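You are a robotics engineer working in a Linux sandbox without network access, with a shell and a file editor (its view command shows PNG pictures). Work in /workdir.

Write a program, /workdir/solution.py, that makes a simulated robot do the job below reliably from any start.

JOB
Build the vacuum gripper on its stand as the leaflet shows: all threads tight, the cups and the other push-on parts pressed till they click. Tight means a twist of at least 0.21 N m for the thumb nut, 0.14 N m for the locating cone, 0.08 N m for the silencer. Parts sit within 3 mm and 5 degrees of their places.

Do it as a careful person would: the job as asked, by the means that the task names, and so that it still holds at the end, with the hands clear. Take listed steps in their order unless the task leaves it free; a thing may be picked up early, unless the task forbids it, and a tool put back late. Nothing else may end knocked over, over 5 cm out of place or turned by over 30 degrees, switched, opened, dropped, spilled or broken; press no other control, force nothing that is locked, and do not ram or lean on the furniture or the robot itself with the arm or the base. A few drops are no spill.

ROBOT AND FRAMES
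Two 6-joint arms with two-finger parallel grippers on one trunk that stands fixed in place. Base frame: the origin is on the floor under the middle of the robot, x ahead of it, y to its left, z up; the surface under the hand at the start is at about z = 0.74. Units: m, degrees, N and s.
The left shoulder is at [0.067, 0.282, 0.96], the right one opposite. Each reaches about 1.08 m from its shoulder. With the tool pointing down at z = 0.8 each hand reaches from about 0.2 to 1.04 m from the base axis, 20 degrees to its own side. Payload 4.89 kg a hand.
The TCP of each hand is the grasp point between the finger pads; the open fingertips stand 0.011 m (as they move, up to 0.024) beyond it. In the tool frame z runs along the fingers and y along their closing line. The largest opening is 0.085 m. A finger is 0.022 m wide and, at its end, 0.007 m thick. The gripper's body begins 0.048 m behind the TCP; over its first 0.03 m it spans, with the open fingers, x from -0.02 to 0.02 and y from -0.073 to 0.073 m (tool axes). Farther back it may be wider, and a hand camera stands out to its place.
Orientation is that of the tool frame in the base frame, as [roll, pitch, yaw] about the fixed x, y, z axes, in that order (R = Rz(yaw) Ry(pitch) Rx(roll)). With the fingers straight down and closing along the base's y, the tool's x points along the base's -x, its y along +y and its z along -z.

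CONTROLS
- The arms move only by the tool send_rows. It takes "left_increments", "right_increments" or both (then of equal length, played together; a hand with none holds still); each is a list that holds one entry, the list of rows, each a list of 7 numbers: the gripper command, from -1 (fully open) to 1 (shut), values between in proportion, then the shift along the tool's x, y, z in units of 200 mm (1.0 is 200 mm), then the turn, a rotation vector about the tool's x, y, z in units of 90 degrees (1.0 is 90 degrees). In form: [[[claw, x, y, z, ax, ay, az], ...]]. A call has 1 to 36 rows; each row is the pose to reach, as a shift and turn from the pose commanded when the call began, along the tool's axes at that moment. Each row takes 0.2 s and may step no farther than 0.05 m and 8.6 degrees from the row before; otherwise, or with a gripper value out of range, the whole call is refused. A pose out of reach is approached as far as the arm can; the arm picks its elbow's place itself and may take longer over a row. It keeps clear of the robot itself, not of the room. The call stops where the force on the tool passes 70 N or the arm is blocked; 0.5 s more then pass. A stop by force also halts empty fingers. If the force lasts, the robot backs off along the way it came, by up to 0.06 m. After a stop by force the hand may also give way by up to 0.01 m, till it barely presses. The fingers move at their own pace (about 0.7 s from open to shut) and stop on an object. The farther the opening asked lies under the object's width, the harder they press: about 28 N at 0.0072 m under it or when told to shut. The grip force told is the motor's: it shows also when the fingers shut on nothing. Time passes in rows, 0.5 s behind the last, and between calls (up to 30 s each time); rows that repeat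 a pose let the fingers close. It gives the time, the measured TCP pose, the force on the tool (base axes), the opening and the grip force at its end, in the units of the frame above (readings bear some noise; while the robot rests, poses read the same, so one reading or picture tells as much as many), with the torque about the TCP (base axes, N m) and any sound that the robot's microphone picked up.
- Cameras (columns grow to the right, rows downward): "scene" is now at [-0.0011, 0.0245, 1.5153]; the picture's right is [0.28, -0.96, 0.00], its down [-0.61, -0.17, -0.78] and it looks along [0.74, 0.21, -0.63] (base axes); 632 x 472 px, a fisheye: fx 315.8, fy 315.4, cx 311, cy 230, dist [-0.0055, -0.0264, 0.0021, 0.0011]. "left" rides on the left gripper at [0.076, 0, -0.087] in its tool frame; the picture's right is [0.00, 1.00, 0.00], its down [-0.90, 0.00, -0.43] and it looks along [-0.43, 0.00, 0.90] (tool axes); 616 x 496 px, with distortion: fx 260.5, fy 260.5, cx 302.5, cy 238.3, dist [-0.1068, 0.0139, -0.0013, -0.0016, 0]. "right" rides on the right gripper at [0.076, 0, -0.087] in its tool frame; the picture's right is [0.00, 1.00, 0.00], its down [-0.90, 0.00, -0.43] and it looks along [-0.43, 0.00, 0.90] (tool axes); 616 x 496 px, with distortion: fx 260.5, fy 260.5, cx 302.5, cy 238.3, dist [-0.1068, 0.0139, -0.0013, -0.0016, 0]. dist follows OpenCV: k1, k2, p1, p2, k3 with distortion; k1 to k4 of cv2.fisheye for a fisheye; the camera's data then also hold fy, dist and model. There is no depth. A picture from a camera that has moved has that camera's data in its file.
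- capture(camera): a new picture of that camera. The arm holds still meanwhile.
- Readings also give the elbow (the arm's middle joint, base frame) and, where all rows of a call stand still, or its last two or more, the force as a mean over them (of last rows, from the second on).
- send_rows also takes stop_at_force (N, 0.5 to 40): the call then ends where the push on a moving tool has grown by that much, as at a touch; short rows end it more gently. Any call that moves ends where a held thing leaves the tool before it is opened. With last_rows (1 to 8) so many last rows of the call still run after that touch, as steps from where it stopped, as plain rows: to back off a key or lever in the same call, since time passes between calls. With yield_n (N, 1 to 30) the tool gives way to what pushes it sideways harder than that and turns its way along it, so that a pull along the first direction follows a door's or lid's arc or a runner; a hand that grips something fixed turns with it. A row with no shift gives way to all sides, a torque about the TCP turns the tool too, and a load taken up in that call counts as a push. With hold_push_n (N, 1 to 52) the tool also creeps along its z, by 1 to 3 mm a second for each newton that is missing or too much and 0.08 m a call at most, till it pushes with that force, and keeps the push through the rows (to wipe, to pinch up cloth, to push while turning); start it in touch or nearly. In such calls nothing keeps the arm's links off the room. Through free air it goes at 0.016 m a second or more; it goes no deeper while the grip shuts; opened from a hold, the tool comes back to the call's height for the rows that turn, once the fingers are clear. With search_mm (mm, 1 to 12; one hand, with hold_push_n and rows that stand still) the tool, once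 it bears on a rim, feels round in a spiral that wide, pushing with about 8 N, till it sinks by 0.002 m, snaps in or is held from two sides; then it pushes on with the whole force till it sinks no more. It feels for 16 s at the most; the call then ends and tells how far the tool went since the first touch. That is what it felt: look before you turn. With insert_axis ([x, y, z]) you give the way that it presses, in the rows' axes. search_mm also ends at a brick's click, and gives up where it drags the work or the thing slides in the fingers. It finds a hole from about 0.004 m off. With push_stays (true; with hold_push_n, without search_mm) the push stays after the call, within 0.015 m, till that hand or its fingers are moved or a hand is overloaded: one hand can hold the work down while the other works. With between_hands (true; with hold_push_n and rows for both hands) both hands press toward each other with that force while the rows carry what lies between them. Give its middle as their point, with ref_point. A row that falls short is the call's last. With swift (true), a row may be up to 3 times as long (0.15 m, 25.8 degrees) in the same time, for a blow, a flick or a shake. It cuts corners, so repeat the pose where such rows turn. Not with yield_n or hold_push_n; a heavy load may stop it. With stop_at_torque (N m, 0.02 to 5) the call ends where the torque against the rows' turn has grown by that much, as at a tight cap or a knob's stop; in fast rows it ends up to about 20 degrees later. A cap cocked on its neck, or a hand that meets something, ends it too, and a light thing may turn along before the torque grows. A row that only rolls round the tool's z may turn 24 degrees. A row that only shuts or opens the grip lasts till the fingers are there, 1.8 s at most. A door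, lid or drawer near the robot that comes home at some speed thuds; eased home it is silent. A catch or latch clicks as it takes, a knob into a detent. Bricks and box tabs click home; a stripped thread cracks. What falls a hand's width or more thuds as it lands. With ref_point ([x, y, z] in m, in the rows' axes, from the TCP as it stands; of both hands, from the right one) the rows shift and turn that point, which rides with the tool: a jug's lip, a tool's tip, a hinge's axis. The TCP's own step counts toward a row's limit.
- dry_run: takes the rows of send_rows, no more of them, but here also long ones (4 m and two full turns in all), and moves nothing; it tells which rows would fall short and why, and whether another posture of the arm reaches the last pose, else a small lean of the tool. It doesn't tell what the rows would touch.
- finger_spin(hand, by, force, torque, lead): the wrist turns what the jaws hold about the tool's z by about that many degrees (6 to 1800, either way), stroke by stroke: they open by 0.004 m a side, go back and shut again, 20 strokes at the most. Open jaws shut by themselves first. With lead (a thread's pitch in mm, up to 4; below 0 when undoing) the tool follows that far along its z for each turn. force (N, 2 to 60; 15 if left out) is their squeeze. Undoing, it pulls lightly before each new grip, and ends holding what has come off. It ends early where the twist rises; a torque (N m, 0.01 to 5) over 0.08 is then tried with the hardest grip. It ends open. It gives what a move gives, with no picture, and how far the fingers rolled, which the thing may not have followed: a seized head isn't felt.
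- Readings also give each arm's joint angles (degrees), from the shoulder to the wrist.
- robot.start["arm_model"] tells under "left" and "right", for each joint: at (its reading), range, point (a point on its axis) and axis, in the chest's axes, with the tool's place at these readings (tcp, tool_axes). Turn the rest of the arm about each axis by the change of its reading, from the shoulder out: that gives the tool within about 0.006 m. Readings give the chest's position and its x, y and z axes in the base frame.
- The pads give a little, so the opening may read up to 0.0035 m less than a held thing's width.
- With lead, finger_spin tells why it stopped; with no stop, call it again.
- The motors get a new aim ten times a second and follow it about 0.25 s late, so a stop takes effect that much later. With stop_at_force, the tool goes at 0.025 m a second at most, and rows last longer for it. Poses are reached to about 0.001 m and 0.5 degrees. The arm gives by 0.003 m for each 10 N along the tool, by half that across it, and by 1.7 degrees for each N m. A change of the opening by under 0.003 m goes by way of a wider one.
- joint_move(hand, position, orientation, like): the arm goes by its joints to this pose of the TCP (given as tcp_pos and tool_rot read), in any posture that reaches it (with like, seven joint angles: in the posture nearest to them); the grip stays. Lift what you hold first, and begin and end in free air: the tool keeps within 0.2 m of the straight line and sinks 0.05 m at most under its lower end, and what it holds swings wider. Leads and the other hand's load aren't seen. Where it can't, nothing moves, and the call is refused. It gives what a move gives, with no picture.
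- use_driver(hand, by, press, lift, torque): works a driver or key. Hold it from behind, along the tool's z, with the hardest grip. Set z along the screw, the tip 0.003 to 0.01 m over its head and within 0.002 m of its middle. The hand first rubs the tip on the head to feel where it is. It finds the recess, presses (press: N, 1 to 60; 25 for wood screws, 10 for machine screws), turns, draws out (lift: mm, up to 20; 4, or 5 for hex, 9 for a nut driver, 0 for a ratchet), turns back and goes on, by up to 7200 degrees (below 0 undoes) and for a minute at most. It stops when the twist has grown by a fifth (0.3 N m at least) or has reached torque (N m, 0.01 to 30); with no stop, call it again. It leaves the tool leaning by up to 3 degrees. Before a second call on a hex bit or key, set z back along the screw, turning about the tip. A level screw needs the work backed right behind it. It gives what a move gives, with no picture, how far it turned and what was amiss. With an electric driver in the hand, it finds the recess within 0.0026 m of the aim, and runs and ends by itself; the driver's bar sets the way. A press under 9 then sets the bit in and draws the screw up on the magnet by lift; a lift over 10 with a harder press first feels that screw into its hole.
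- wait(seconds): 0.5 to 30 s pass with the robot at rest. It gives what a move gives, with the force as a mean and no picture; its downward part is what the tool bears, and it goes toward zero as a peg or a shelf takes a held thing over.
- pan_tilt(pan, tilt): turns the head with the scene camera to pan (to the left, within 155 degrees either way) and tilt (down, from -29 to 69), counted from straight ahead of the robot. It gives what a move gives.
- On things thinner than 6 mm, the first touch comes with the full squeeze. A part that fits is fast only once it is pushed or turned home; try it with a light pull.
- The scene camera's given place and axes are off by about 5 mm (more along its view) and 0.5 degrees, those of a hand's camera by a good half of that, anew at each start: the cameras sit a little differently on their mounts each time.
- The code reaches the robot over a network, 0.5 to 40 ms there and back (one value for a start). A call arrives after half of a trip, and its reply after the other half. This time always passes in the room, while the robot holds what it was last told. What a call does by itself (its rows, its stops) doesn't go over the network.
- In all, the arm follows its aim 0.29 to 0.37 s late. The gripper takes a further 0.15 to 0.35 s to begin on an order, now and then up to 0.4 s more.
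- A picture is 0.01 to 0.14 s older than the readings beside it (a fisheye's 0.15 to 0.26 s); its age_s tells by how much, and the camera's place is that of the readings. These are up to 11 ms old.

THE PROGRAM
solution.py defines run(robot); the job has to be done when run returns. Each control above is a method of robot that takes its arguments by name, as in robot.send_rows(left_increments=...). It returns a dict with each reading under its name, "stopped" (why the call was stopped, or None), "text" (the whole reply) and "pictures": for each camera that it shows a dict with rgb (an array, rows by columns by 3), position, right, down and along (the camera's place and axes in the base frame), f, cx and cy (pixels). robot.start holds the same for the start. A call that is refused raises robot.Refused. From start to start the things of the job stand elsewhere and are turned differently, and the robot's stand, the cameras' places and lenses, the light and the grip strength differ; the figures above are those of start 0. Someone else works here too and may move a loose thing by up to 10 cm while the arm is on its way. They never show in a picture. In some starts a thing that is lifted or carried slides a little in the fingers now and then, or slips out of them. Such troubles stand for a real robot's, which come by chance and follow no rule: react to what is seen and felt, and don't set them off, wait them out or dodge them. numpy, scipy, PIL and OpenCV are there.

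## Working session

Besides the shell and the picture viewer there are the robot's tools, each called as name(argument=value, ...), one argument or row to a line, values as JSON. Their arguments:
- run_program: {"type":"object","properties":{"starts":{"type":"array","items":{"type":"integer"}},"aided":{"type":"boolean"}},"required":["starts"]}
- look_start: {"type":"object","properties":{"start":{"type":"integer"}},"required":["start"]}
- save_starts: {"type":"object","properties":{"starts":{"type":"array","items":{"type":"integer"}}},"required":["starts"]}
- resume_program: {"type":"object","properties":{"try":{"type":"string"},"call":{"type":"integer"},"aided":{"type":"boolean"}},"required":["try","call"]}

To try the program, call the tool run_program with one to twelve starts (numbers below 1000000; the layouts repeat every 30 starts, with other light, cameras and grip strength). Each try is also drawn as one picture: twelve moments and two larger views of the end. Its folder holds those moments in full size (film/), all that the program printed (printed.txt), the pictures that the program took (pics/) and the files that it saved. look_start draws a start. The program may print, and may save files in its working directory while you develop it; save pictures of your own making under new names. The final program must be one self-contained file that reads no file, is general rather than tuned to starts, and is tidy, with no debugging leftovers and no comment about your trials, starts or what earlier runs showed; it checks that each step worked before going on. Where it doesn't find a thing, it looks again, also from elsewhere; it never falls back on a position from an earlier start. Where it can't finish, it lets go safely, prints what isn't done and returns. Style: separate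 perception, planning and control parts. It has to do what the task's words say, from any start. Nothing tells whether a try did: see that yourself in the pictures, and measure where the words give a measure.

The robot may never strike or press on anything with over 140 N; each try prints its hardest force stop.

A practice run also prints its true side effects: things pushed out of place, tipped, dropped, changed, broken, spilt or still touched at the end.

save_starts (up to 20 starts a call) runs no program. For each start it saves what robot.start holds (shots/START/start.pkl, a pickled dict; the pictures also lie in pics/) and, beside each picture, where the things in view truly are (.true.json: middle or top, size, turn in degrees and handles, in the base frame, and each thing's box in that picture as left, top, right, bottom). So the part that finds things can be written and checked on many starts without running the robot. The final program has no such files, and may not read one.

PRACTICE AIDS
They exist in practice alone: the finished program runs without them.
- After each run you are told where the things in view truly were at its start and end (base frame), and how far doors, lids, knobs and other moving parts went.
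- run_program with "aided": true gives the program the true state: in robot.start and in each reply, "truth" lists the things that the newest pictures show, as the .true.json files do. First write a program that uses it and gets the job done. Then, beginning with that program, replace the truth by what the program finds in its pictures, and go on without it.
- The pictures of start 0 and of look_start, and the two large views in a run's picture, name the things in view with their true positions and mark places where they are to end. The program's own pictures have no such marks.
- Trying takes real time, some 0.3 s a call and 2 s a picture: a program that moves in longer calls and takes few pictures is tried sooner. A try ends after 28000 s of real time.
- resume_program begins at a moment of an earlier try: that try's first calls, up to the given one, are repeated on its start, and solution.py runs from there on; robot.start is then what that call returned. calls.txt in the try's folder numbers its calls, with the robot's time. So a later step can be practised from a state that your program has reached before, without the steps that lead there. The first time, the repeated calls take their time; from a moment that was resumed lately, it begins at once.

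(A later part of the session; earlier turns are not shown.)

View /workdir/v/a.png

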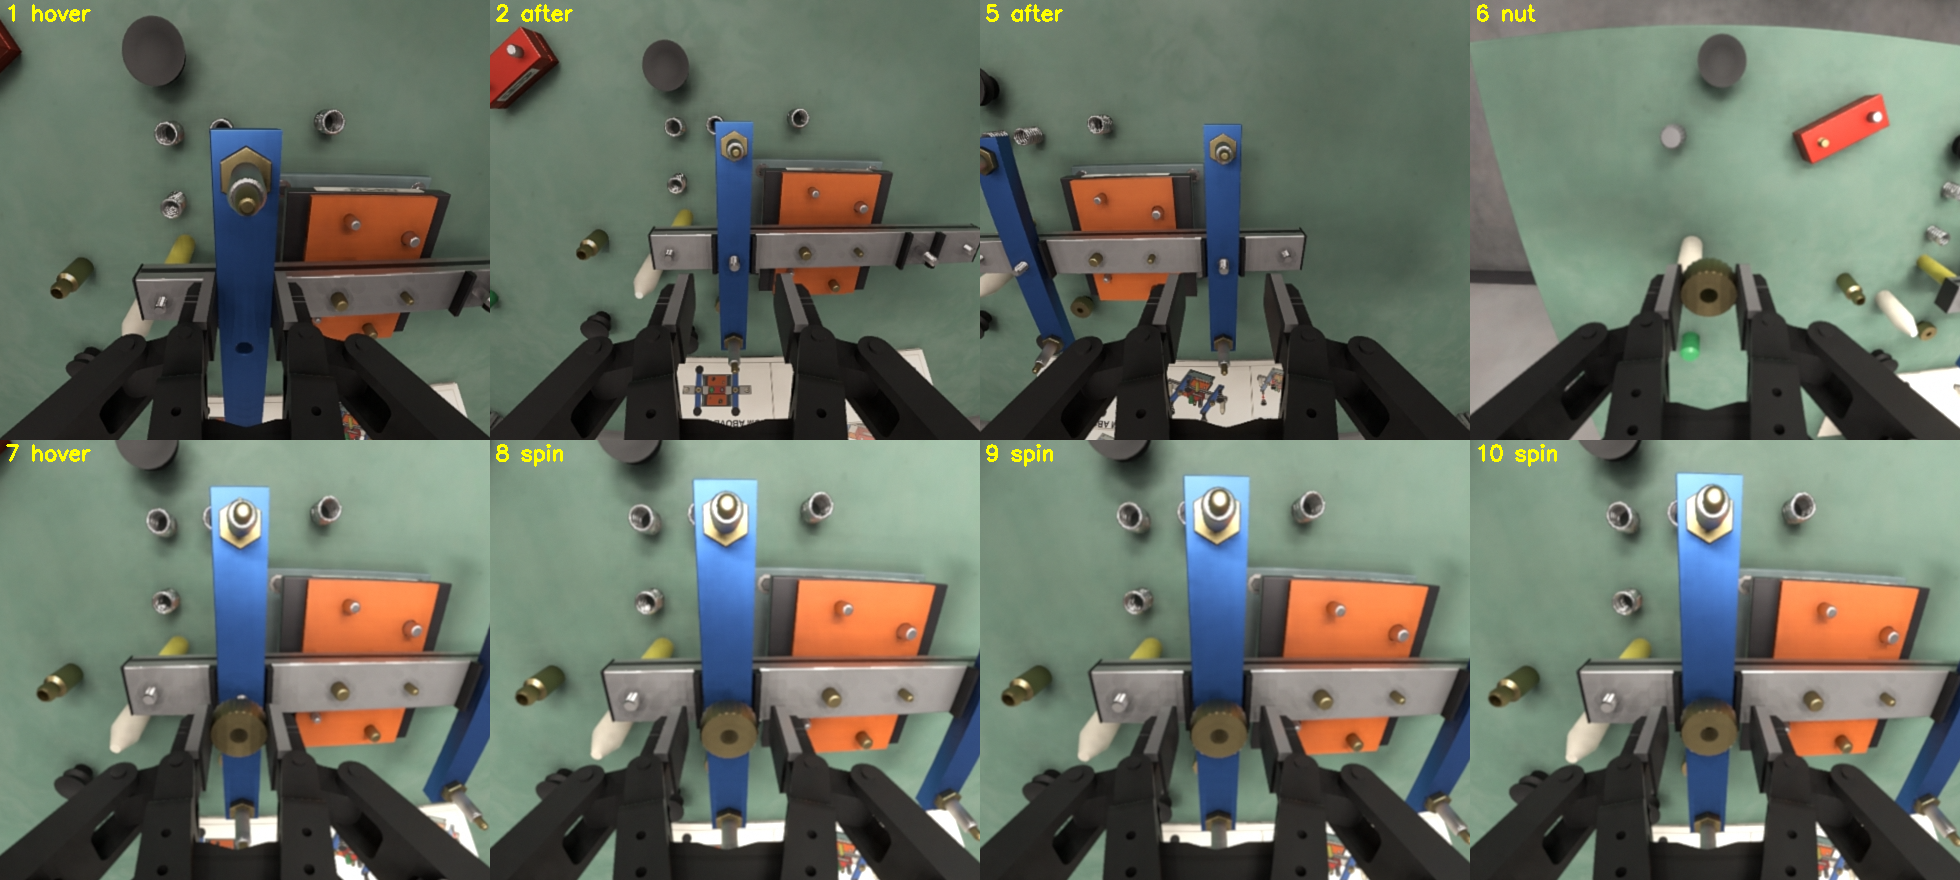

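```bash
cd /workdir; ls; ls runs src; cat src/base0.py src/exp2.py src/exp1.py
```

```text
dims.pkl
fitdims.py
pics
runs
shots
show.py
solution.py
src
start0
t1.py
t2.py
t3.py
t4.py
t5.py
t6.py
t7.py
v
runs:
003_start1
004_start0
005_start26
006_start0
007_start0
008_start0
009_start0

src:
base0.py
exp1.py
exp2.py
import numpy as np, cv2, math, pickle
from scipy.spatial.transform import Rotation as Rot, Slerp

class Cam:
    def __init__(self, d):
        self.d = d
        self.rgb = d.get('rgb')
        self.p = np.array(d['position'], float)
        R = np.array([d['right'], d['down'], d['along']], float).T
        u, _, vt = np.linalg.svd(R)
        self.R = u @ vt
        self.K = np.array([[d['f'], 0, d['cx']], [0, d.get('fy', d['f']), d['cy']], [0, 0, 1.]])
        self.dist = np.array(d['dist'], float)
        self.fish = d['model'] == 'fisheye'
    def project(self, P):
        P = np.asarray(P, float)
        Q = (P.reshape(-1, 3) - self.p) @ self.R
        x, y = Q[:, 0] / Q[:, 2], Q[:, 1] / Q[:, 2]
        r2 = x * x + y * y
        if self.fish:
            r = np.sqrt(r2) + 1e-12; t = np.arctan(r); k = self.dist
            s = t * (1 + k[0] * t**2 + k[1] * t**4 + k[2] * t**6 + k[3] * t**8) / r
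            xd, yd = x * s, y * s
        else:
            k1, k2, p1, p2, k3 = self.dist
            s = 1 + k1 * r2 + k2 * r2**2 + k3 * r2**3
            xd = x * s + 2 * p1 * x * y + p2 * (r2 + 2 * x * x)
            yd = y * s + p1 * (r2 + 2 * y * y) + 2 * p2 * x * y
        return np.stack([self.K[0, 0] * xd + self.K[0, 2], self.K[1, 1] * yd + self.K[1, 2]], -1).reshape(P.shape[:-1] + (2,))
    def rays(self, uv):
        uv = np.asarray(uv, float).reshape(-1, 1, 2)
        if self.fish:
            n = cv2.fisheye.undistortPoints(uv, self.K, self.dist)
        else:
            n = cv2.undistortPointsIter(uv, self.K, self.dist, None, None, (3, 50, 1e-9))
        n = np.c_[n.reshape(-1, 2), np.ones(len(uv))]
        n /= np.linalg.norm(n, axis=1, keepdims=True)
        return n @ self.R.T
    def on_plane(self, uv, z):
        r = self.rays(uv)
        return self.p + r * ((z - self.p[2]) / r[:, 2:3])

def rpy(a): return Rot.from_euler('xyz', a, degrees=True).as_matrix()
def Rz(a): return Rot.from_euler('z', a, degrees=True).as_matrix()
def Ry(a): return Rot.from_euler('y', a, degrees=True).as_matrix()
def Rx(a): return Rot.from_euler('x', a, degrees=True).as_matrix()
DOWN = np.diag([-1., 1, -1])
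def down(yaw=0): return Rz(yaw) @ DOWN
CAM_P = np.array([0.076, 0, -0.087])
CAM_R = np.array([[0, 1, 0], [-0.903, 0, -0.43], [-0.43, 0, 0.903]]).T

class Arm:
    def __init__(self, robot, side):
        self.robot, self.side = robot, side
        self.claw = -1.0
        self.take(robot.start)
    def take(self, r):
        self.r = r
        s = self.side
        self.p = np.array(r[s + '_tcp_pos']); self.R = rpy(r[s + '_tool_rot'])
        self.f = np.array(r[s + '_ft_force']); self.m = np.array(r[s + '_moment']); self.gap = r[s + '_finger_gap']
        return r
    def rows(self, p, R, step=0.04, turn=8.0, claw=None):
        claw = self.claw if claw is None else claw
        dp = self.R.T @ (np.asarray(p) - self.p)
        rv = Rot.from_matrix(self.R.T @ R).as_rotvec(degrees=True)
        n = max(1, int(np.ceil(max(np.linalg.norm(dp) / step, np.linalg.norm(rv) / turn))))
        return [[claw, *(dp * (i + 1) / n / 0.2), *(rv * (i + 1) / n / 90)] for i in range(n)]
    def send(self, rows, **kw):
        rows = [[float(v) for v in r] for r in rows]
        return self.take(self.robot.send_rows(**{self.side + '_increments': [rows]}, **kw))
    def goto(self, p, R=None, step=0.04, turn=8.0, **kw):
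        R = self.R if R is None else R
        while True:
            rows = self.rows(p, R, step, turn)
            r = self.send(rows[:36], **kw)
            if len(rows) <= 36 or r['stopped']: return r
    def look(self, eye, target, up=None, yaw=None):
        eye, target = np.asarray(eye, float), np.asarray(target, float)
        z = target - eye; z /= np.linalg.norm(z)
        x = Rz(yaw or 0) @ np.array([0, 1., 0]); x -= z * (x @ z); x /= np.linalg.norm(x)
        Rc = np.array([x, np.cross(z, x), z]).T
        R = Rot.from_matrix(Rc @ CAM_R.T).as_matrix()
        return eye - R @ CAM_P, R

class Kin:
    def __init__(self, start, side):
        m = start['arm_model'][side]
        self.idx = [i for i in range(7) if np.linalg.norm(m['axis'][i]) > 0.5]
        self.q0 = np.array(m['at'])[self.idx]
        self.rng = np.array(m['range'])[self.idx]
        A = np.array(start['chest axes']).T; c = np.array(start['chest position'])
        self.pt = np.array(m['point'])[self.idx] @ A.T + c
        ax = np.array(m['axis'])[self.idx] @ A.T
        self.ax = ax / np.linalg.norm(ax, axis=1, keepdims=True)
        self.tcp = A @ np.array(m['tcp']) + c
        self.R0 = Rot.from_matrix(A @ np.array(m['tool_axes']).T).as_matrix()
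    def fk(self, q):
        R, t = np.eye(3), np.zeros(3)
        pts, axs = [], []
        for p, a, d in zip(self.pt, self.ax, np.radians(q - self.q0)):
            pts.append(R @ p + t); axs.append(R @ a)
            Q = cv2.Rodrigues(a * d)[0]
            t = t + R @ (p - Q @ p); R = R @ Q
        return R @ self.tcp + t, R @ self.R0, np.array(pts), np.array(axs)
    def ik(self, p, R, q=None):
        q = (self.q0 if q is None else q).copy()
        for _ in range(60):
            pc, Rc, pts, axs = self.fk(q)
            e = np.r_[p - pc, 0.3 * cv2.Rodrigues(R @ Rc.T)[0].ravel()]
            if np.linalg.norm(e) < 1e-4: return q, True
            J = np.r_[np.cross(axs, pc - pts).T, 0.3 * axs.T]
            dq = np.degrees(J.T @ np.linalg.solve(J @ J.T + 1e-4 * np.eye(6), e))
            q = np.clip(q + dq * min(1, 20 / np.abs(dq).max()), self.rng[:, 0], self.rng[:, 1])
        return q, False

def tip(gap): return 0.011 - 0.0434 + math.sqrt(0.0571**2 - (gap / 2 - 0.0054)**2)
def ori(yaw, lean=(0, 0)):
    return Rot.from_rotvec([lean[1], -lean[0], 0], degrees=True).as_matrix() @ down(yaw)
class H(Arm):
    def __init__(self, robot, side):
        super().__init__(robot, side); self.reset(); self.claw = 1 - 2 * min(self.gap, .085) / .085 if robot.start[side + '_gripper_force'] < 5 else 1
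    def reset(self): self.cp, self.cR, self.var = self.p.copy(), self.R.copy(), 1.0
    def yawlean(self):
        R = self.cR
        z = R[:, 2]; a = np.cross([0, 0, -1], z); s = np.linalg.norm(a)
        rv = a / max(s, 1e-9) * math.atan2(s, -z[2])
        Q = Rot.from_rotvec(rv).as_matrix().T @ R
        yaw = math.degrees(math.atan2(-Q[1, 0], -Q[0, 0]))
        q = self.r[self.side + '_joint angles']
        g = q[6] - q[0] if self.side == 'left' else q[0] - q[6]
        return g + (yaw - g + 180) % 360 - 180, np.degrees([-rv[1], rv[0]])
    def move(self, p, yaw=None, lean=None, step=0.045, **kw):
        y0, l0 = self.yawlean()
        yaw = y0 if yaw is None else yaw; lean = l0 if lean is None else np.array(lean, float)
        p = np.array(p, float); p0 = self.cp
        n = max(1, math.ceil(max(np.linalg.norm(p - p0) / step, math.hypot(yaw - y0, np.linalg.norm(lean - l0)) / 8)))
        ps = [(p0 + (p - p0) * t, ori(y0 + (yaw - y0) * t, l0 + (lean - l0) * t)) for t in (np.arange(n) + 1) / n]
        m = 21 if abs(yaw - y0) > 160 else 36
        for k in range(0, n, m):
            rows = [[self.claw, *(self.cR.T @ (a - self.cp) / .2), *(Rot.from_matrix(self.cR.T @ b).as_rotvec(degrees=True) / 90)] for a, b in ps[k:k + m]]
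            r = self.send(rows, **kw); a, b = ps[k:k + m][-1]
            if r['stopped'] or np.linalg.norm(a - self.p) > .004: self.reset(); break
            self.var += (np.linalg.norm(a - self.cp) / .2)**2 + .05; g = self.var / (self.var + 1); self.var *= 1 - g
            self.cp = a + g * (self.p - a); self.cR = Rot.from_rotvec(g * Rot.from_matrix(self.R @ b.T).as_rotvec()).as_matrix() @ b
        return r
    def grip(self, gap):
        self.claw = float(np.clip(1 - 2 * gap / 0.085, -1, 1))
        return self.send([[self.claw, 0, 0, 0, 0, 0, 0]])
    def push(self, n, rows=8, **kw):
        self.send([[self.claw, 0, 0, 0, 0, 0, 0]] * rows, hold_push_n=n, **kw); self.reset()
    def say(self, tag, z=None):
        r = self.r
        skip = ('left_', 'right_', 'chest', 'head', 'time_s', 'left joints allow', 'right joints allow')
        extra = [l.replace("the commanded pose now lies on the row's line, as far along as the tool got", '').replace('the force on the tool changed by as much as was asked', 'F') for l in r['text'].split('\n') if not l.startswith(skip)]
        print(tag, 't', r['time_s'], 'p', np.round(self.p * 1000, 1), '' if z is None else 'd %s' % np.round((self.p - z) * 1000, 1), 'yaw %.1f' % r[self.side + '_tool_rot'][2], 'f', self.f, 'm', self.m, 'gap', self.gap, r[self.side + '_gripper_force'], extra or '')
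    def pick(self, at, width, h, yaw, lean=(0, 0), extra=0.02):
        z = ori(yaw, lean)[:, 2]
        p = np.array(at) + [0, 0, h] - z * tip(width)
        self.move([*self.cp[:2], max(self.cp[2], .93)])
        self.move([*p[:2], .9], yaw, lean); self.grip(width + extra)
        self.move(p + [0, 0, .03], yaw, lean); self.move(p, yaw, lean, step=.01); self.say('at', p)
        self.grip(0); self.say('grip', p)
        self.off = p - at
        self.move([*p[:2], .92]); self.say('lift')
SHOTS = []
def shot(robot, h, tag):
    d = robot.capture(camera=h.side)['pictures'][h.side]
    SHOTS.append(dict(name=tag, side=h.side, pic=d, p=h.p, R=h.R, gap=h.gap))
    pickle.dump(SHOTS, open('shots.pkl', 'wb'))
ST = np.array([.855, .0499, .786])
def seat(x, y, z): return ST + np.array([y, -x, z]) / 1000

def run(robot):
    L, R = H(robot, 'left'), H(robot, 'right')
    for (x, y, w), sx in (((.8188, .3966, .65), 88), ((.8801, .4753, 10.65), -88)):
        c = np.array([x, y, .74]) - Rz(w)[:, 0] * .032
        L.pick(c, .026, .0015, w)
        shot(robot, L, 'held')
        g = seat(sx, -32, 26) + L.off
        L.move(g + [0, 0, .06], 0, (0, 0)); L.move(g + [0, 0, .031], 0, (0, 0)); L.say('hover', g)
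        shot(robot, L, 'hover')
        L.move(g - [0, 0, .004], 0, (0, 0), step=.002, stop_at_force=4); L.say('insert', g)
        L.grip(.04); L.say('open', g)
        L.move(L.cp + [0, 0, .09]); shot(robot, L, 'after')
    L.move([.5, .55, 1.05])
    R.pick([.7637, -.3703, .74], .026, .004, 0)
    shot(robot, R, 'nut')
    g = seat(88, 0, 40) + R.off
    R.move(g + [0, 0, .08], 0, (0, 0)); R.move(g + [0, 0, .017], 0, (0, 0)); R.say('hover', g)
    shot(robot, R, 'hover')
    R.move(g - [0, 0, .004], 0, (0, 0), step=.002, stop_at_force=4); R.say('insert', g)
    R.push(6); R.say('push', g)
    for i in range(3):
        R.take(robot.finger_spin(hand='right', by=720, lead=1.25, torque=0.3)); R.reset(); R.say('spin', g)
        shot(robot, R, 'spin')
```

```bash
cd /workdir; cat fitdims.py; cat show.py; cat runs/009_start0/printed.txt | tail -40; tail -30 runs/009_start0/calls.txt
```

```text
"""offline: refine dims + mounts"""
import sys; sys.path.insert(0,'src')
from base0 import *
from scipy.optimize import least_squares
np.set_printoptions(suppress=True,precision=3,linewidth=200)
def box(x0,x1,y0,y1,z0,z1): return ('box',np.array([[x0,y0,z0],[x1,y1,z1]],float)/1000)
def rev(x,y,prof): return ('rev',np.array([x,y])/1000,np.array(prof,float)/1000)
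def peg(x,y,r,z0,z1,c=1.0): return rev(x,y,[(r,z0),(r,z1-c),(r-c,z1)])
def ring(x,y,z,r): return ('ring',np.array([x,y,z,r])/1000)
def samples(prims,C,step=0.002):
    """list of (prim idx, kind, params arrays)"""
    out=[]
    for k,p in enumerate(prims):
        if p[0]=='box':
            lo,hi=p[1]; fr=[];T=[];S=[]
            for a in range(3):
                b,c=(a+1)%3,(a+2)%3; n=max(1,int((hi[a]-lo[a])/(step*1.5)))
                for i in (0,1):
                    for j in (0,1):
                        fb=(C[b]>hi[b]) if i else (C[b]<lo[b]); fc=(C[c]>hi[c]) if j else (C[c]<lo[c])
                        if not(fb or fc): continue
                        f=np.zeros((n,3)); f[:,a]=(np.arange(n)+.5)/n; f[:,b]=i; f[:,c]=j
                        fr.append(f); T.append(np.tile(np.eye(3)[a],(n,1))); S.append(np.full(n,fb!=fc))
            if fr: out.append((k,np.vstack(fr),np.vstack(T),np.concatenate(S)))
        elif p[0]=='ring':
            th=np.linspace(0,2*np.pi,20,endpoint=False)
            out.append((k,th,np.c_[-np.sin(th),np.cos(th),0*th],np.ones(20,bool)))
        else:
            c=C[:2]-p[1]; rho=np.hypot(*c); phi=np.arctan2(c[1],c[0]); pr=p[2]
            full=np.vstack([[0,pr[0,1]],pr,[0,pr[-1,1]]]); d=np.diff(full,axis=0)
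            U=[];TH=[];T=[];S=[]
            for i in range(len(pr)):
                n=max(10,int(2*np.pi*pr[i,0]/step*1.5)); th=np.linspace(0,2*np.pi,n,endpoint=False)
                f=[d[j,1]*(rho*np.cos(th-phi)-pr[i,0])-d[j,0]*(C[2]-pr[i,1])>0 for j in (i,i+1)]
                m=f[0]!=f[1]
                U+= [i]*m.sum(); TH+=list(th[m]); T+=list(np.c_[-np.sin(th),np.cos(th),0*th][m]); S+=[True]*m.sum()
                if i+1<len(pr) and abs(d[i+1,1])>1e-6:
                    dr,dz=d[i+1]; v=(pr[i,0]+dr*(C[2]-pr[i,1])/dz)/rho
                    if abs(v)<1:
                        n=int(np.hypot(dr,dz)/step*1.5)
                        for t in (phi+np.arccos(v),phi-np.arccos(v)):
                            U+=list(i+(np.arange(n)+.5)/max(n,1)); TH+=[t]*n; T+=[np.array([dr*np.cos(t),dr*np.sin(t),dz])/np.hypot(dr,dz)]*n; S+=[True]*n
            if U: out.append((k,np.c_[U,TH],np.array(T),np.array(S)))
    return out
def points(prims,sm):
    P=[]
    for k,f,_,_ in sm:
        p=prims[k]
        if p[0]=='box': P.append(p[1][0]+f*(p[1][1]-p[1][0]))
        elif p[0]=='ring': P.append(p[1][:3]+p[1][3]*np.c_[np.cos(f),np.sin(f),0*f])
        else:
            i=np.arange(len(p[2])); r=np.interp(f[:,0],i,p[2][:,0]); z=np.interp(f[:,0],i,p[2][:,1])
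            P.append(np.c_[p[1][0]+r*np.cos(f[:,1]),p[1][1]+r*np.sin(f[:,1]),z])
    return np.vstack(P)
def hidden(prims,P,C,eps=0.00025):
    D=C-P; D[np.abs(D)<1e-9]=1e-9; h=np.zeros(len(P),bool)
    for p in prims:
        if p[0]=='box':
            a=(p[1][0]+eps-P)/D; b=(p[1][1]-eps-P)/D
            h|=np.maximum(np.minimum(a,b).max(1),0)<np.minimum(np.maximum(a,b).min(1),1)
        elif p[0]=='rev':
            Q=P[:,:2]-p[1]
            for j,((r0,z0),(r1,z1)) in enumerate(zip(p[2][:-1],p[2][1:])):
                if z1-z0<1e-6: continue
                a=(z0+eps-P[:,2])/D[:,2]; b=(z1-eps-P[:,2])/D[:,2]
                s0=np.maximum(np.minimum(a,b),0); s1=np.minimum(np.maximum(a,b),1)
                k=(r1-r0)/(z1-z0); ra=r0-eps+k*(P[:,2]-z0); rb=k*D[:,2]
                A=(D[:,:2]**2).sum(1)-rb**2; B=(Q*D[:,:2]).sum(1)-ra*rb; Cc=(Q**2).sum(1)-ra**2
                sv=np.clip(-B/np.where(np.abs(A)<1e-12,1e-12,A),s0,s1)
                h|=(s0<s1)&(np.min([A*s*s+2*B*s+Cc for s in (s0,s1,sv)],0)<0)
    return h
def measure(img,uv,n,L):
    o=np.arange(-L-1,L+1.01,0.5); t=np.c_[-n[:,1],n[:,0]]
    pr=0
    for w in (-0.8,0,0.8):
        q=(uv[:,None]+o[None,:,None]*n[:,None]+w*t[:,None]).astype(np.float32)
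        pr=pr+cv2.remap(img,q[...,0],q[...,1],cv2.INTER_CUBIC)/3
    g=np.linalg.norm(pr[:,2:]-pr[:,:-2],axis=2); o=o[1:-1]
    pk=(g[:,1:-1]>=g[:,:-2])&(g[:,1:-1]>g[:,2:])
    sc=pk*g[:,1:-1]*np.exp(-.5*(o[1:-1]/(0.6*L))**2)
    j=sc.argmax(1)+1; i=np.arange(len(j)); a,b,c=g[i,j-1],g[i,j],g[i,j+1]
    return o[j]+0.5*0.5*(a-c)/np.minimum(a-2*b+c,-1e-6), b*(sc.max(1)>0)

D0=dict(s_w=60,s_l=70,s_bl=70,s_top=50,s_t=12,s_bw=70,s_bt=8,s_px=30,s_py=35,s_r1=5,s_r2=3.5,s_ph=16,
 b_pw=45,b_pl=65,b_pt=6,b_l=162,b_w=18,b_top=26,b_hx=30,b_hy=35,b_h1=5.5,b_h2=4,b_qx=18,b_qy=50,b_q1=5,b_q2=4,b_qh=10,b_ex=25,b_e1=3,b_e2=5,b_eh=10,b_sx=90,b_sr=4,b_sh=26,b_cx=145,b_cr=4,b_ch=10,b_ri=14,b_ro=18,b_rh=8,
 a_l=108,a_w=12,a_t=12,a_h=4.5,a_sx=90,a_nh=5,a_r=6,a_sh=43,a_tr=3.5,a_th=53,
 e_l=40,e_w=15,e_t=28,e_x1=26,e_x2=26,e_r1=3.5,e_r2=4,e_h1=10,e_h2=10,
 cup_r0=10,cup_z0=10,cup_r1=16,cup_z1=17,cup_r2=11,cup_z2=22,cup_r3=18,cup_h=30,
 nut_r0=10,nut_z0=5,nut_r=14,nut_h=20,nut_b=4,sil_r=10.5,sil_z=37,sil_r1=8,sil_h=40,cone_r=12,cone_z=48,cone_r1=4,cone_h=70,
 plug_r=10,plug_z=28,plug_r1=6,plug_r2=7.5,plug_h=46,sen_r=9,sen_h=56,fil_r=13,fil_z=30,fil_r1=9,fil_h=34,spr_r=8.5,spr_h=24)
def shapes(d):
    class g: pass
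    g.__dict__ ; g=type('g',(),d)
    S={}
    S['stand']=[box(-g.s_w,g.s_w,-g.s_l,g.s_l,g.s_top-g.s_t,g.s_top),box(-g.s_bw,g.s_bw,-g.s_bl,g.s_bl,0,g.s_bt),peg(-g.s_px,-g.s_py,g.s_r1,g.s_top,g.s_top+g.s_ph),peg(g.s_px,g.s_py,g.s_r2,g.s_top,g.s_top+g.s_ph),rev(0,0,[(35,g.s_bt),(35,g.s_top-g.s_t)])]
    t=g.b_top
    S['beam']=[box(-g.b_pw,g.b_pw,-g.b_pl,g.b_pl,0,g.b_pt),box(-g.b_l,g.b_l,-g.b_w,g.b_w,g.b_pt,t),ring(-g.b_hx,-g.b_hy,g.b_pt,g.b_h1),ring(g.b_hx,g.b_hy,g.b_pt,g.b_h2),
       peg(-g.b_qx,g.b_qy,g.b_q1,g.b_pt,g.b_pt+g.b_qh),peg(g.b_qx,-g.b_qy,g.b_q2,g.b_pt,g.b_pt+g.b_qh),peg(-g.b_ex,0,g.b_e1,t,t+g.b_eh),peg(g.b_ex,0,g.b_e2,t,t+g.b_eh)]
    for s in (-1,1):
        x=s*g.b_sx
        S['beam']+=[peg(x,0,g.b_sr,t,t+g.b_sh,.5),peg(s*g.b_cx,0,g.b_cr,t,t+g.b_ch,.5),box(x+g.b_ri,x+g.b_ro,-g.b_w,g.b_w,t,t+g.b_rh),box(x-g.b_ro,x-g.b_ri,-g.b_w,g.b_w,t,t+g.b_rh)]
    S['arm']=[box(-g.a_w,g.a_w,-g.a_l,g.a_l,0,g.a_t),ring(0,0,g.a_t,g.a_h)]+[rev(0,s*g.a_sx,[(g.a_r,g.a_t+g.a_nh),(g.a_r,g.a_sh),(g.a_tr,g.a_sh),(g.a_tr,g.a_th-1),(g.a_tr-1,g.a_th)]) for s in (-1,1)]
    S['ejector']=[box(-g.e_l,g.e_l,-g.e_w,g.e_w,0,g.e_t),peg(-g.e_x1,0,g.e_r1,g.e_t,g.e_t+g.e_h1,.5),peg(g.e_x2,0,g.e_r2,g.e_t,g.e_t+g.e_h2)]
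    S['cup']=[rev(0,0,[(g.cup_r0,0),(g.cup_r0,g.cup_z0),(g.cup_r1,g.cup_z1),(g.cup_r2,g.cup_z2),(g.cup_r3,g.cup_h-1),(g.cup_r3,g.cup_h)])]
    S['nut']=[rev(0,0,[(g.nut_r0,0),(g.nut_r0,g.nut_z0),(g.nut_r,g.nut_z0),(g.nut_r,g.nut_h)]),ring(0,0,g.nut_h,g.nut_b)]
    S['sil']=[rev(0,0,[(g.sil_r,0),(g.sil_r,g.sil_z),(g.sil_r1,g.sil_h)])]
    S['cone']=[rev(0,0,[(g.cone_r,0),(g.cone_r,g.cone_z),(g.cone_r1,g.cone_h)])]
    S['plug']=[rev(0,0,[(g.plug_r,0),(g.plug_r,g.plug_z),(g.plug_r1,g.plug_z+3),(g.plug_r1,g.plug_h-8),(g.plug_r2,g.plug_h-6),(g.plug_r2,g.plug_h-3),(g.plug_r2-2,g.plug_h)])]
    S['sensor']=[rev(0,0,[(g.sen_r,0),(g.sen_r,g.sen_h-2),(g.sen_r-2,g.sen_h)])]
    S['filt']=[rev(0,0,[(g.fil_r,0),(g.fil_r,g.fil_z),(g.fil_r1,g.fil_h)])]
    S['spring']=[rev(0,0,[(g.spr_r,0),(g.spr_r,g.spr_h)])]
    return S
B0=[('stand',.84,.05,-90),('beam',.886,.223,28),('arm',.819,.397,-89),('arm',.88,.476,101),('ejector',.696,-.247,118),('cup',.645,-.359,0),('cup',.704,-.094,0),('cup',1.022,-.104,0),('cup',1.003,-.225,0),('nut',.764,-.37,0),('nut',.966,-.047,0),
  ('sil',.766,-.413,0),('cone',.825,-.391,0),('cone',.908,-.133,0),('plug',.875,-.2,0),('sensor',.85,-.092,0),('filt',.973,-.398,0),('spring',.754,-.093,0),('spring',.746,.023,0),('spring',.753,-.054,0),('spring',.809,-.096,0)]
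FING=np.array([[0,496],[0,400],[50,400],[80,360],[150,335],[190,282],[220,282],[220,340],[200,400],[410,400],[388,340],[388,282],[420,282],[460,335],[530,360],[560,400],[616,400],[616,496]],np.int32)
sh=pickle.load(open('runs/006_start0/shots.pkl','rb'))
X=dict(D0)
for i,b in enumerate(B0): X.update({f'x{i}':b[1]*1000,f'y{i}':b[2]*1000,f'w{i}':b[3]})
for s in 'lr':
    for k in ('mx','my','mz','rx','ry','rz','bx','by','bz'): X[s+k]=0.
import os
if os.path.exists('dims.pkl') and len(sys.argv)>1: X.update(pickle.load(open('dims.pkl','rb')))
for a in sys.argv[2:]:
    if '=' in a: X[a.split('=')[0]]=float(a.split('=')[1])
base=[Cam(s['pic']) for s in sh]
def cam(i,X):
    c=Cam.__new__(Cam); c.__dict__.update(base[i].__dict__); s=sh[i]['side'][0]
    c.p=c.p+c.R@np.array([X[s+'mx'],X[s+'my'],X[s+'mz']])/1000+np.array([X[s+'bx'],X[s+'by'],X[s+'bz']])/1000
    c.R=c.R@cv2.Rodrigues(np.radians([X[s+'rx'],X[s+'ry'],X[s+'rz']]))[0]
    return c
def pose(j,X):
    a=math.radians(X[f'w{j}']); return np.array([[math.cos(a),-math.sin(a),0],[math.sin(a),math.cos(a),0],[0,0,1]]),np.array([X[f'x{j}']/1000,X[f'y{j}']/1000,0.74])
imgs=[cv2.GaussianBlur(c.rgb.astype(np.float32),(0,0),0.6) for c in base]
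mask=np.zeros((496,616),np.uint8); cv2.fillPoly(mask,[FING],1); mask[:6]=1; mask[:,:6]=1; mask[:,-6:]=1; mask[-6:]=1
def observe(X,L,maxd=0.24):
    S=shapes(X); obs=[]
    for i in range(len(sh)):
        c=cam(i,X); loc=[(pose(j,X)) for j in range(len(B0))]
        for j,b in enumerate(B0):
            R,t=loc[j]; C=R.T@(c.p-t)
            if np.linalg.norm(C)>maxd+0.03*(j<2) or ((t-c.p)@c.R[:,2])<0.02: continue
            sm=samples(S[b[0]],C); P=points(S[b[0]],sm)@R.T+t; T=np.vstack([s[2] for s in sm])@R.T; sil=np.concatenate([s[3] for s in sm])
            Q=(P-c.p)@c.R; ok=(Q[:,2]>0.03)&(np.hypot(Q[:,0],Q[:,1])<1.5*Q[:,2])
            uv=c.project(P); ok&=mask[np.clip(uv[:,1],0,495).astype(int),np.clip(uv[:,0],0,615).astype(int)]==0
            if ok.sum()<5: continue
            for k,b2 in enumerate(B0):
                R2,t2=loc[k]
                if np.linalg.norm(t2-c.p)<0.45: ok&=~hidden(S[b2[0]],(P-t2)@R2,R2.T@(c.p-t2))
            d=c.project(P+1e-4*T)-uv; n=np.c_[d[:,1],-d[:,0]]/(np.linalg.norm(d,axis=1,keepdims=True)+1e-12)
            if ok.sum()<5: continue
            off,g=measure(imgs[i],uv,n,L); vis=ok.copy(); ok&=g>6
            if ok.sum()<5: continue
            obs.append(dict(i=i,j=j,sm=sm,ok=ok,q=(uv+off[:,None]*n)[ok],n=n[ok],w=(np.minimum(g/25,1)*np.where(sil,1,.5))[ok],uv=uv[vis]))
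    return obs
def res(X,obs,sel=None):
    S=shapes(X); cams={}; out=[]
    for o in obs:
        if sel and not sel(o): out.append(None); continue
        if o['i'] not in cams: cams[o['i']]=cam(o['i'],X)
        R,t=pose(o['j'],X); P=points(S[B0[o['j']][0]],o['sm'])[o['ok']]@R.T+t
        out.append(((cams[o['i']].project(P)-o['q'])*o['n']).sum(1))
    return out
PRE=dict(s='stand',b='beam',a='arm',e='ejector',cup='cup',nut='nut',sil='sil',cone='cone',plug='plug',sen='sensor',fil='filt',spr='spring')
def selector(k):
    if '_' in k: return lambda o:B0[o['j']][0]==PRE[k.split('_')[0]]
    if k[0] in 'xyw': return lambda o:o['j']==int(k[1:])
    return lambda o:sh[o['i']]['side'][0]==k[0]
def solve(X,keys,L,c):
    obs=observe(X,L); r0=res(X,obs); r=np.concatenate(r0); w0=np.concatenate([o['w'] for o in obs])
    J=np.zeros((len(r),len(keys)),np.float32)
    for a,k in enumerate(keys):
        Y=dict(X); Y[k]+=0.02
        J[:,a]=np.concatenate([np.zeros(len(u)) if v is None else (v-u)/0.02 for u,v in zip(r0,res(Y,obs,selector(k)))])
    dx=np.zeros(len(keys))
    for _ in range(8):
        e=r+J@dx; w=w0/(1+(e/c)**2)
        H=J.T@(J*w[:,None])+np.eye(len(keys))*1.0; dx=-np.linalg.solve(H,J.T@(w*r))
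    for k,v in zip(keys,dx): X[k]+=float(v)
    print(L,len(r),'med',np.median(np.abs(r)).round(3),np.median(np.abs(e)).round(3),flush=True)
    return obs
def overlay(X,idx,name,scale=2,crop=(58,20,558,340),cols=2):
    obs=observe(X,2,0.35); ims=[]
    for i in idx:
        im=cv2.resize(base[i].rgb,None,fx=scale,fy=scale,interpolation=cv2.INTER_CUBIC)
        for o in obs:
            if o['i']==i:
                for u in o['uv']: cv2.circle(im,tuple(np.round(((u+.5)*scale-.5)*16).astype(int)),16,(255,0,255),-1,cv2.LINE_AA,4)
        ims.append(im[crop[1]*scale:crop[3]*scale,crop[0]*scale:crop[2]*scale])
    while len(ims)%cols: ims.append(ims[0]*0)
    cv2.imwrite(f'v/{name}.png',np.vstack([np.hstack(ims[k:k+cols]) for k in range(0,len(ims),cols)])[...,::-1])
if __name__=='__main__':
    poses=[k for k in X if k[0] in 'xy' or (k[0]=='w' and int(k[1:])<5)]
    mounts=[s+k for s in 'lr' for k in ('mx','my','mz','rx','ry','rz')]+['rbx','rby','rbz','lbz']
    dims=list(D0)
    if len(sys.argv)==1:
        for L in (10,7,5): solve(X,poses+mounts+['s_top','s_w','s_bw','b_top','a_t','e_t'],L,L/3)
        for L in (6,4): solve(X,poses+mounts+dims,L,L/4)
    for L in (6,4,3,2,2): solve(X,poses+mounts+dims,L,L/5)
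    pickle.dump(X,open('dims.pkl','wb'))
    print({k:round(X[k],2) for k in dims}); print({k:round(X[k],2) for k in mounts})
    for j,b in enumerate(B0): print(b,round(X[f'x{j}']-b[1]*1000,2),round(X[f'y{j}']-b[2]*1000,2),round(X[f'w{j}'],2))
    overlay(X,[0,27,7,8,23,30],'a')
import sys,pickle,cv2,numpy as np
sh=pickle.load(open(f'runs/{sys.argv[1]}/shots.pkl','rb'))
idx=[int(a) for a in sys.argv[2].split(',')] if len(sys.argv)>2 else range(len(sh))
ims=[]
for i in idx:
    im=sh[i]['pic']['rgb'][:440,60:550].copy(); cv2.putText(im,f"{i} {sh[i]['name']}",(5,20),0,0.7,(255,255,0),2); ims.append(im)
c=min(4,len(ims))
while len(ims)%c: ims.append(ims[0]*0)
cv2.imwrite('v/a.png',np.vstack([np.hstack(ims[k:k+c]) for k in range(0,len(ims),c)])[...,::-1])
at t 70.6 p [786.7 397.5 766.5] d [-0.1  1.3  0.8] yaw -179.1 f [0.  0.9 0.1] m [-0.01 -0.04  0.  ] gap 0.0463 0.2 
grip t 72.6 p [786.6 397.5 766.5] d [-0.2  1.3  0.8] yaw -179.1 f [ 0.9 -0.1  0.2] m [ 0.03 -0.06 -0.03] gap 0.026 28.0 
lift t 74.1 p [786.5 394.9 919.1]  yaw -179.1 f [-1.  -0.4 -3.5] m [ 0.03  0.08 -0.01] gap 0.026 27.4 
hover t 77.7 p [822.5 -38.7 868.1] d [-0.5 -0.6 30.4] yaw 179.9 f [-0.2  0.3 -2.8] m [ 0.    0.1  -0.04] gap 0.026 27.9 
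insert t 81.5 p [823.6 -37.5 841.3] d [0.6 0.6 3.6] yaw -180.0 f [ 0.  -0.2 -2.7] m [ 0.03  0.09 -0.03] gap 0.026 27.6 ['stopped in row 16 (left hand): F; ']
open t 82.8 p [823.6 -37.5 841.3] d [0.6 0.6 3.6] yaw -180.0 f [ 0.4  0.3 -0.5] m [ 0.   -0.01 -0.02] gap 0.0404 0.0 
at t 91.8 p [848.1 469.  766. ] d [-0.6 -0.4  0.3] yaw -169.1 f [1.  0.7 0. ] m [-0.01  0.   -0.01] gap 0.0465 0.0 
grip t 93.9 p [848.1 469.  766. ] d [-0.6 -0.4  0.3] yaw -169.1 f [ 0.2 -0.7  0.4] m [ 0.    0.01 -0.02] gap 0.026 27.8 
lift t 95.4 p [848.2 467.2 919.8]  yaw -169.1 f [ 0.1  1.1 -2.9] m [-0.03  0.09  0.03] gap 0.026 27.4 
hover t 100.5 p [824.2 137.3 867.4] d [ 1.2 -0.6 29.7] yaw 179.9 f [ 0.  -0.5 -3.3] m [ 0.05  0.06 -0.01] gap 0.026 27.8 
insert t 104.8 p [821.3 138.2 836.3] d [-1.7  0.3 -1.4] yaw 179.9 f [ 0.  -0.5 -1.6] m [ 0.    0.11 -0.02] gap 0.026 27.6 ['stopped in row 18 (left hand): F; ']
open t 106.1 p [821.3 138.2 836.3] d [-1.7  0.3 -1.4] yaw 179.9 f [ 0.4 -0.7  0.9] m [-0.01  0.04 -0.03] gap 0.0405 0.0 
at t 117.7 p [ 763.4 -369.7  769.5] d [-0.3  0.6  1.3] yaw 180.0 f [-0.4  0.3  0.4] m [ 0.01  0.01 -0.01] gap 0.0457 0.0 
grip t 119.9 p [ 763.7 -369.6  769.4] d [0.  0.7 1.2] yaw 180.0 f [ 0.1  0.8 -0.2] m [ 0.03 -0.03 -0.03] gap 0.0277 27.7 
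lift t 121.4 p [ 765.  -370.2  920.9]  yaw 180.0 f [ 0.6 -0.4 -1.1] m [0.03 0.04 0.02] gap 0.0277 28.2 
hover t 124.8 p [854.3 -38.7 871.4] d [-0.7 -0.6 17.2] yaw 180.0 f [ 0.1 -0.3 -0.7] m [0.01 0.   0.  ] gap 0.0277 27.9 
insert t 126.4 p [855.2 -37.1 866.1] d [ 0.2  1.  11.9] yaw 180.0 f [-0.8  2.5 -1.6] m [ 0.06  0.   -0.03] gap 0.0277 28.4 ['stopped in row 5 (right hand): F; ']
push t 128.7 p [855.2 -37.4 865.5] d [ 0.2  0.7 11.3] yaw 180.0 f [-0.3  3.3  5.7] m [ 0.   -0.03  0.04] gap 0.0277 28.0 
spin t 183.1 p [854.9 -36.6 863.1] d [-0.1  1.5  8.9] yaw -179.7 f [ 0.9 -0.6  0.9] m [-0.01  0.    0.04] gap 0.0418 0.1 ['fingers rolled: 720.0', 'strokes: 6']
spin t 238.2 p [855.2 -36.3 860.3] d [0.2 1.8 6.1] yaw -179.4 f [ 0.4 -0.3  0.8] m [-0.02  0.02 -0.01] gap 0.0418 0.1 ['fingers rolled: 720.0', 'strokes: 6']
spin t 292.8 p [854.9 -36.4 858.8] d [-0.1  1.7  4.6] yaw -178.9 f [-0.3  0.1 -0.7] m [-0.01 -0.02  0.03] gap 0.0421 0.1 ['fingers rolled: 720.0', 'strokes: 6']
73 93.9 s send_rows
74 95.4 s send_rows
75 95.4 s capture
76 98.7 s send_rows
77 100.5 s send_rows
78 100.5 s capture
79 104.8 s send_rows
80 106.1 s send_rows
81 107.2 s send_rows
82 107.2 s capture
83 110.3 s send_rows
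84 111.2 s send_rows
85 113.5 s send_rows
86 115.0 s send_rows
87 116.2 s send_rows
88 117.7 s send_rows
89 119.9 s send_rows
90 121.4 s send_rows
91 121.4 s capture
92 123.8 s send_rows
93 124.8 s send_rows
94 124.8 s capture
95 126.4 s send_rows
96 128.7 s send_rows
97 183.1 s finger_spin
98 183.1 s capture
99 238.2 s finger_spin
100 238.2 s capture
101 292.8 s finger_spin
102 292.8 s capture
```

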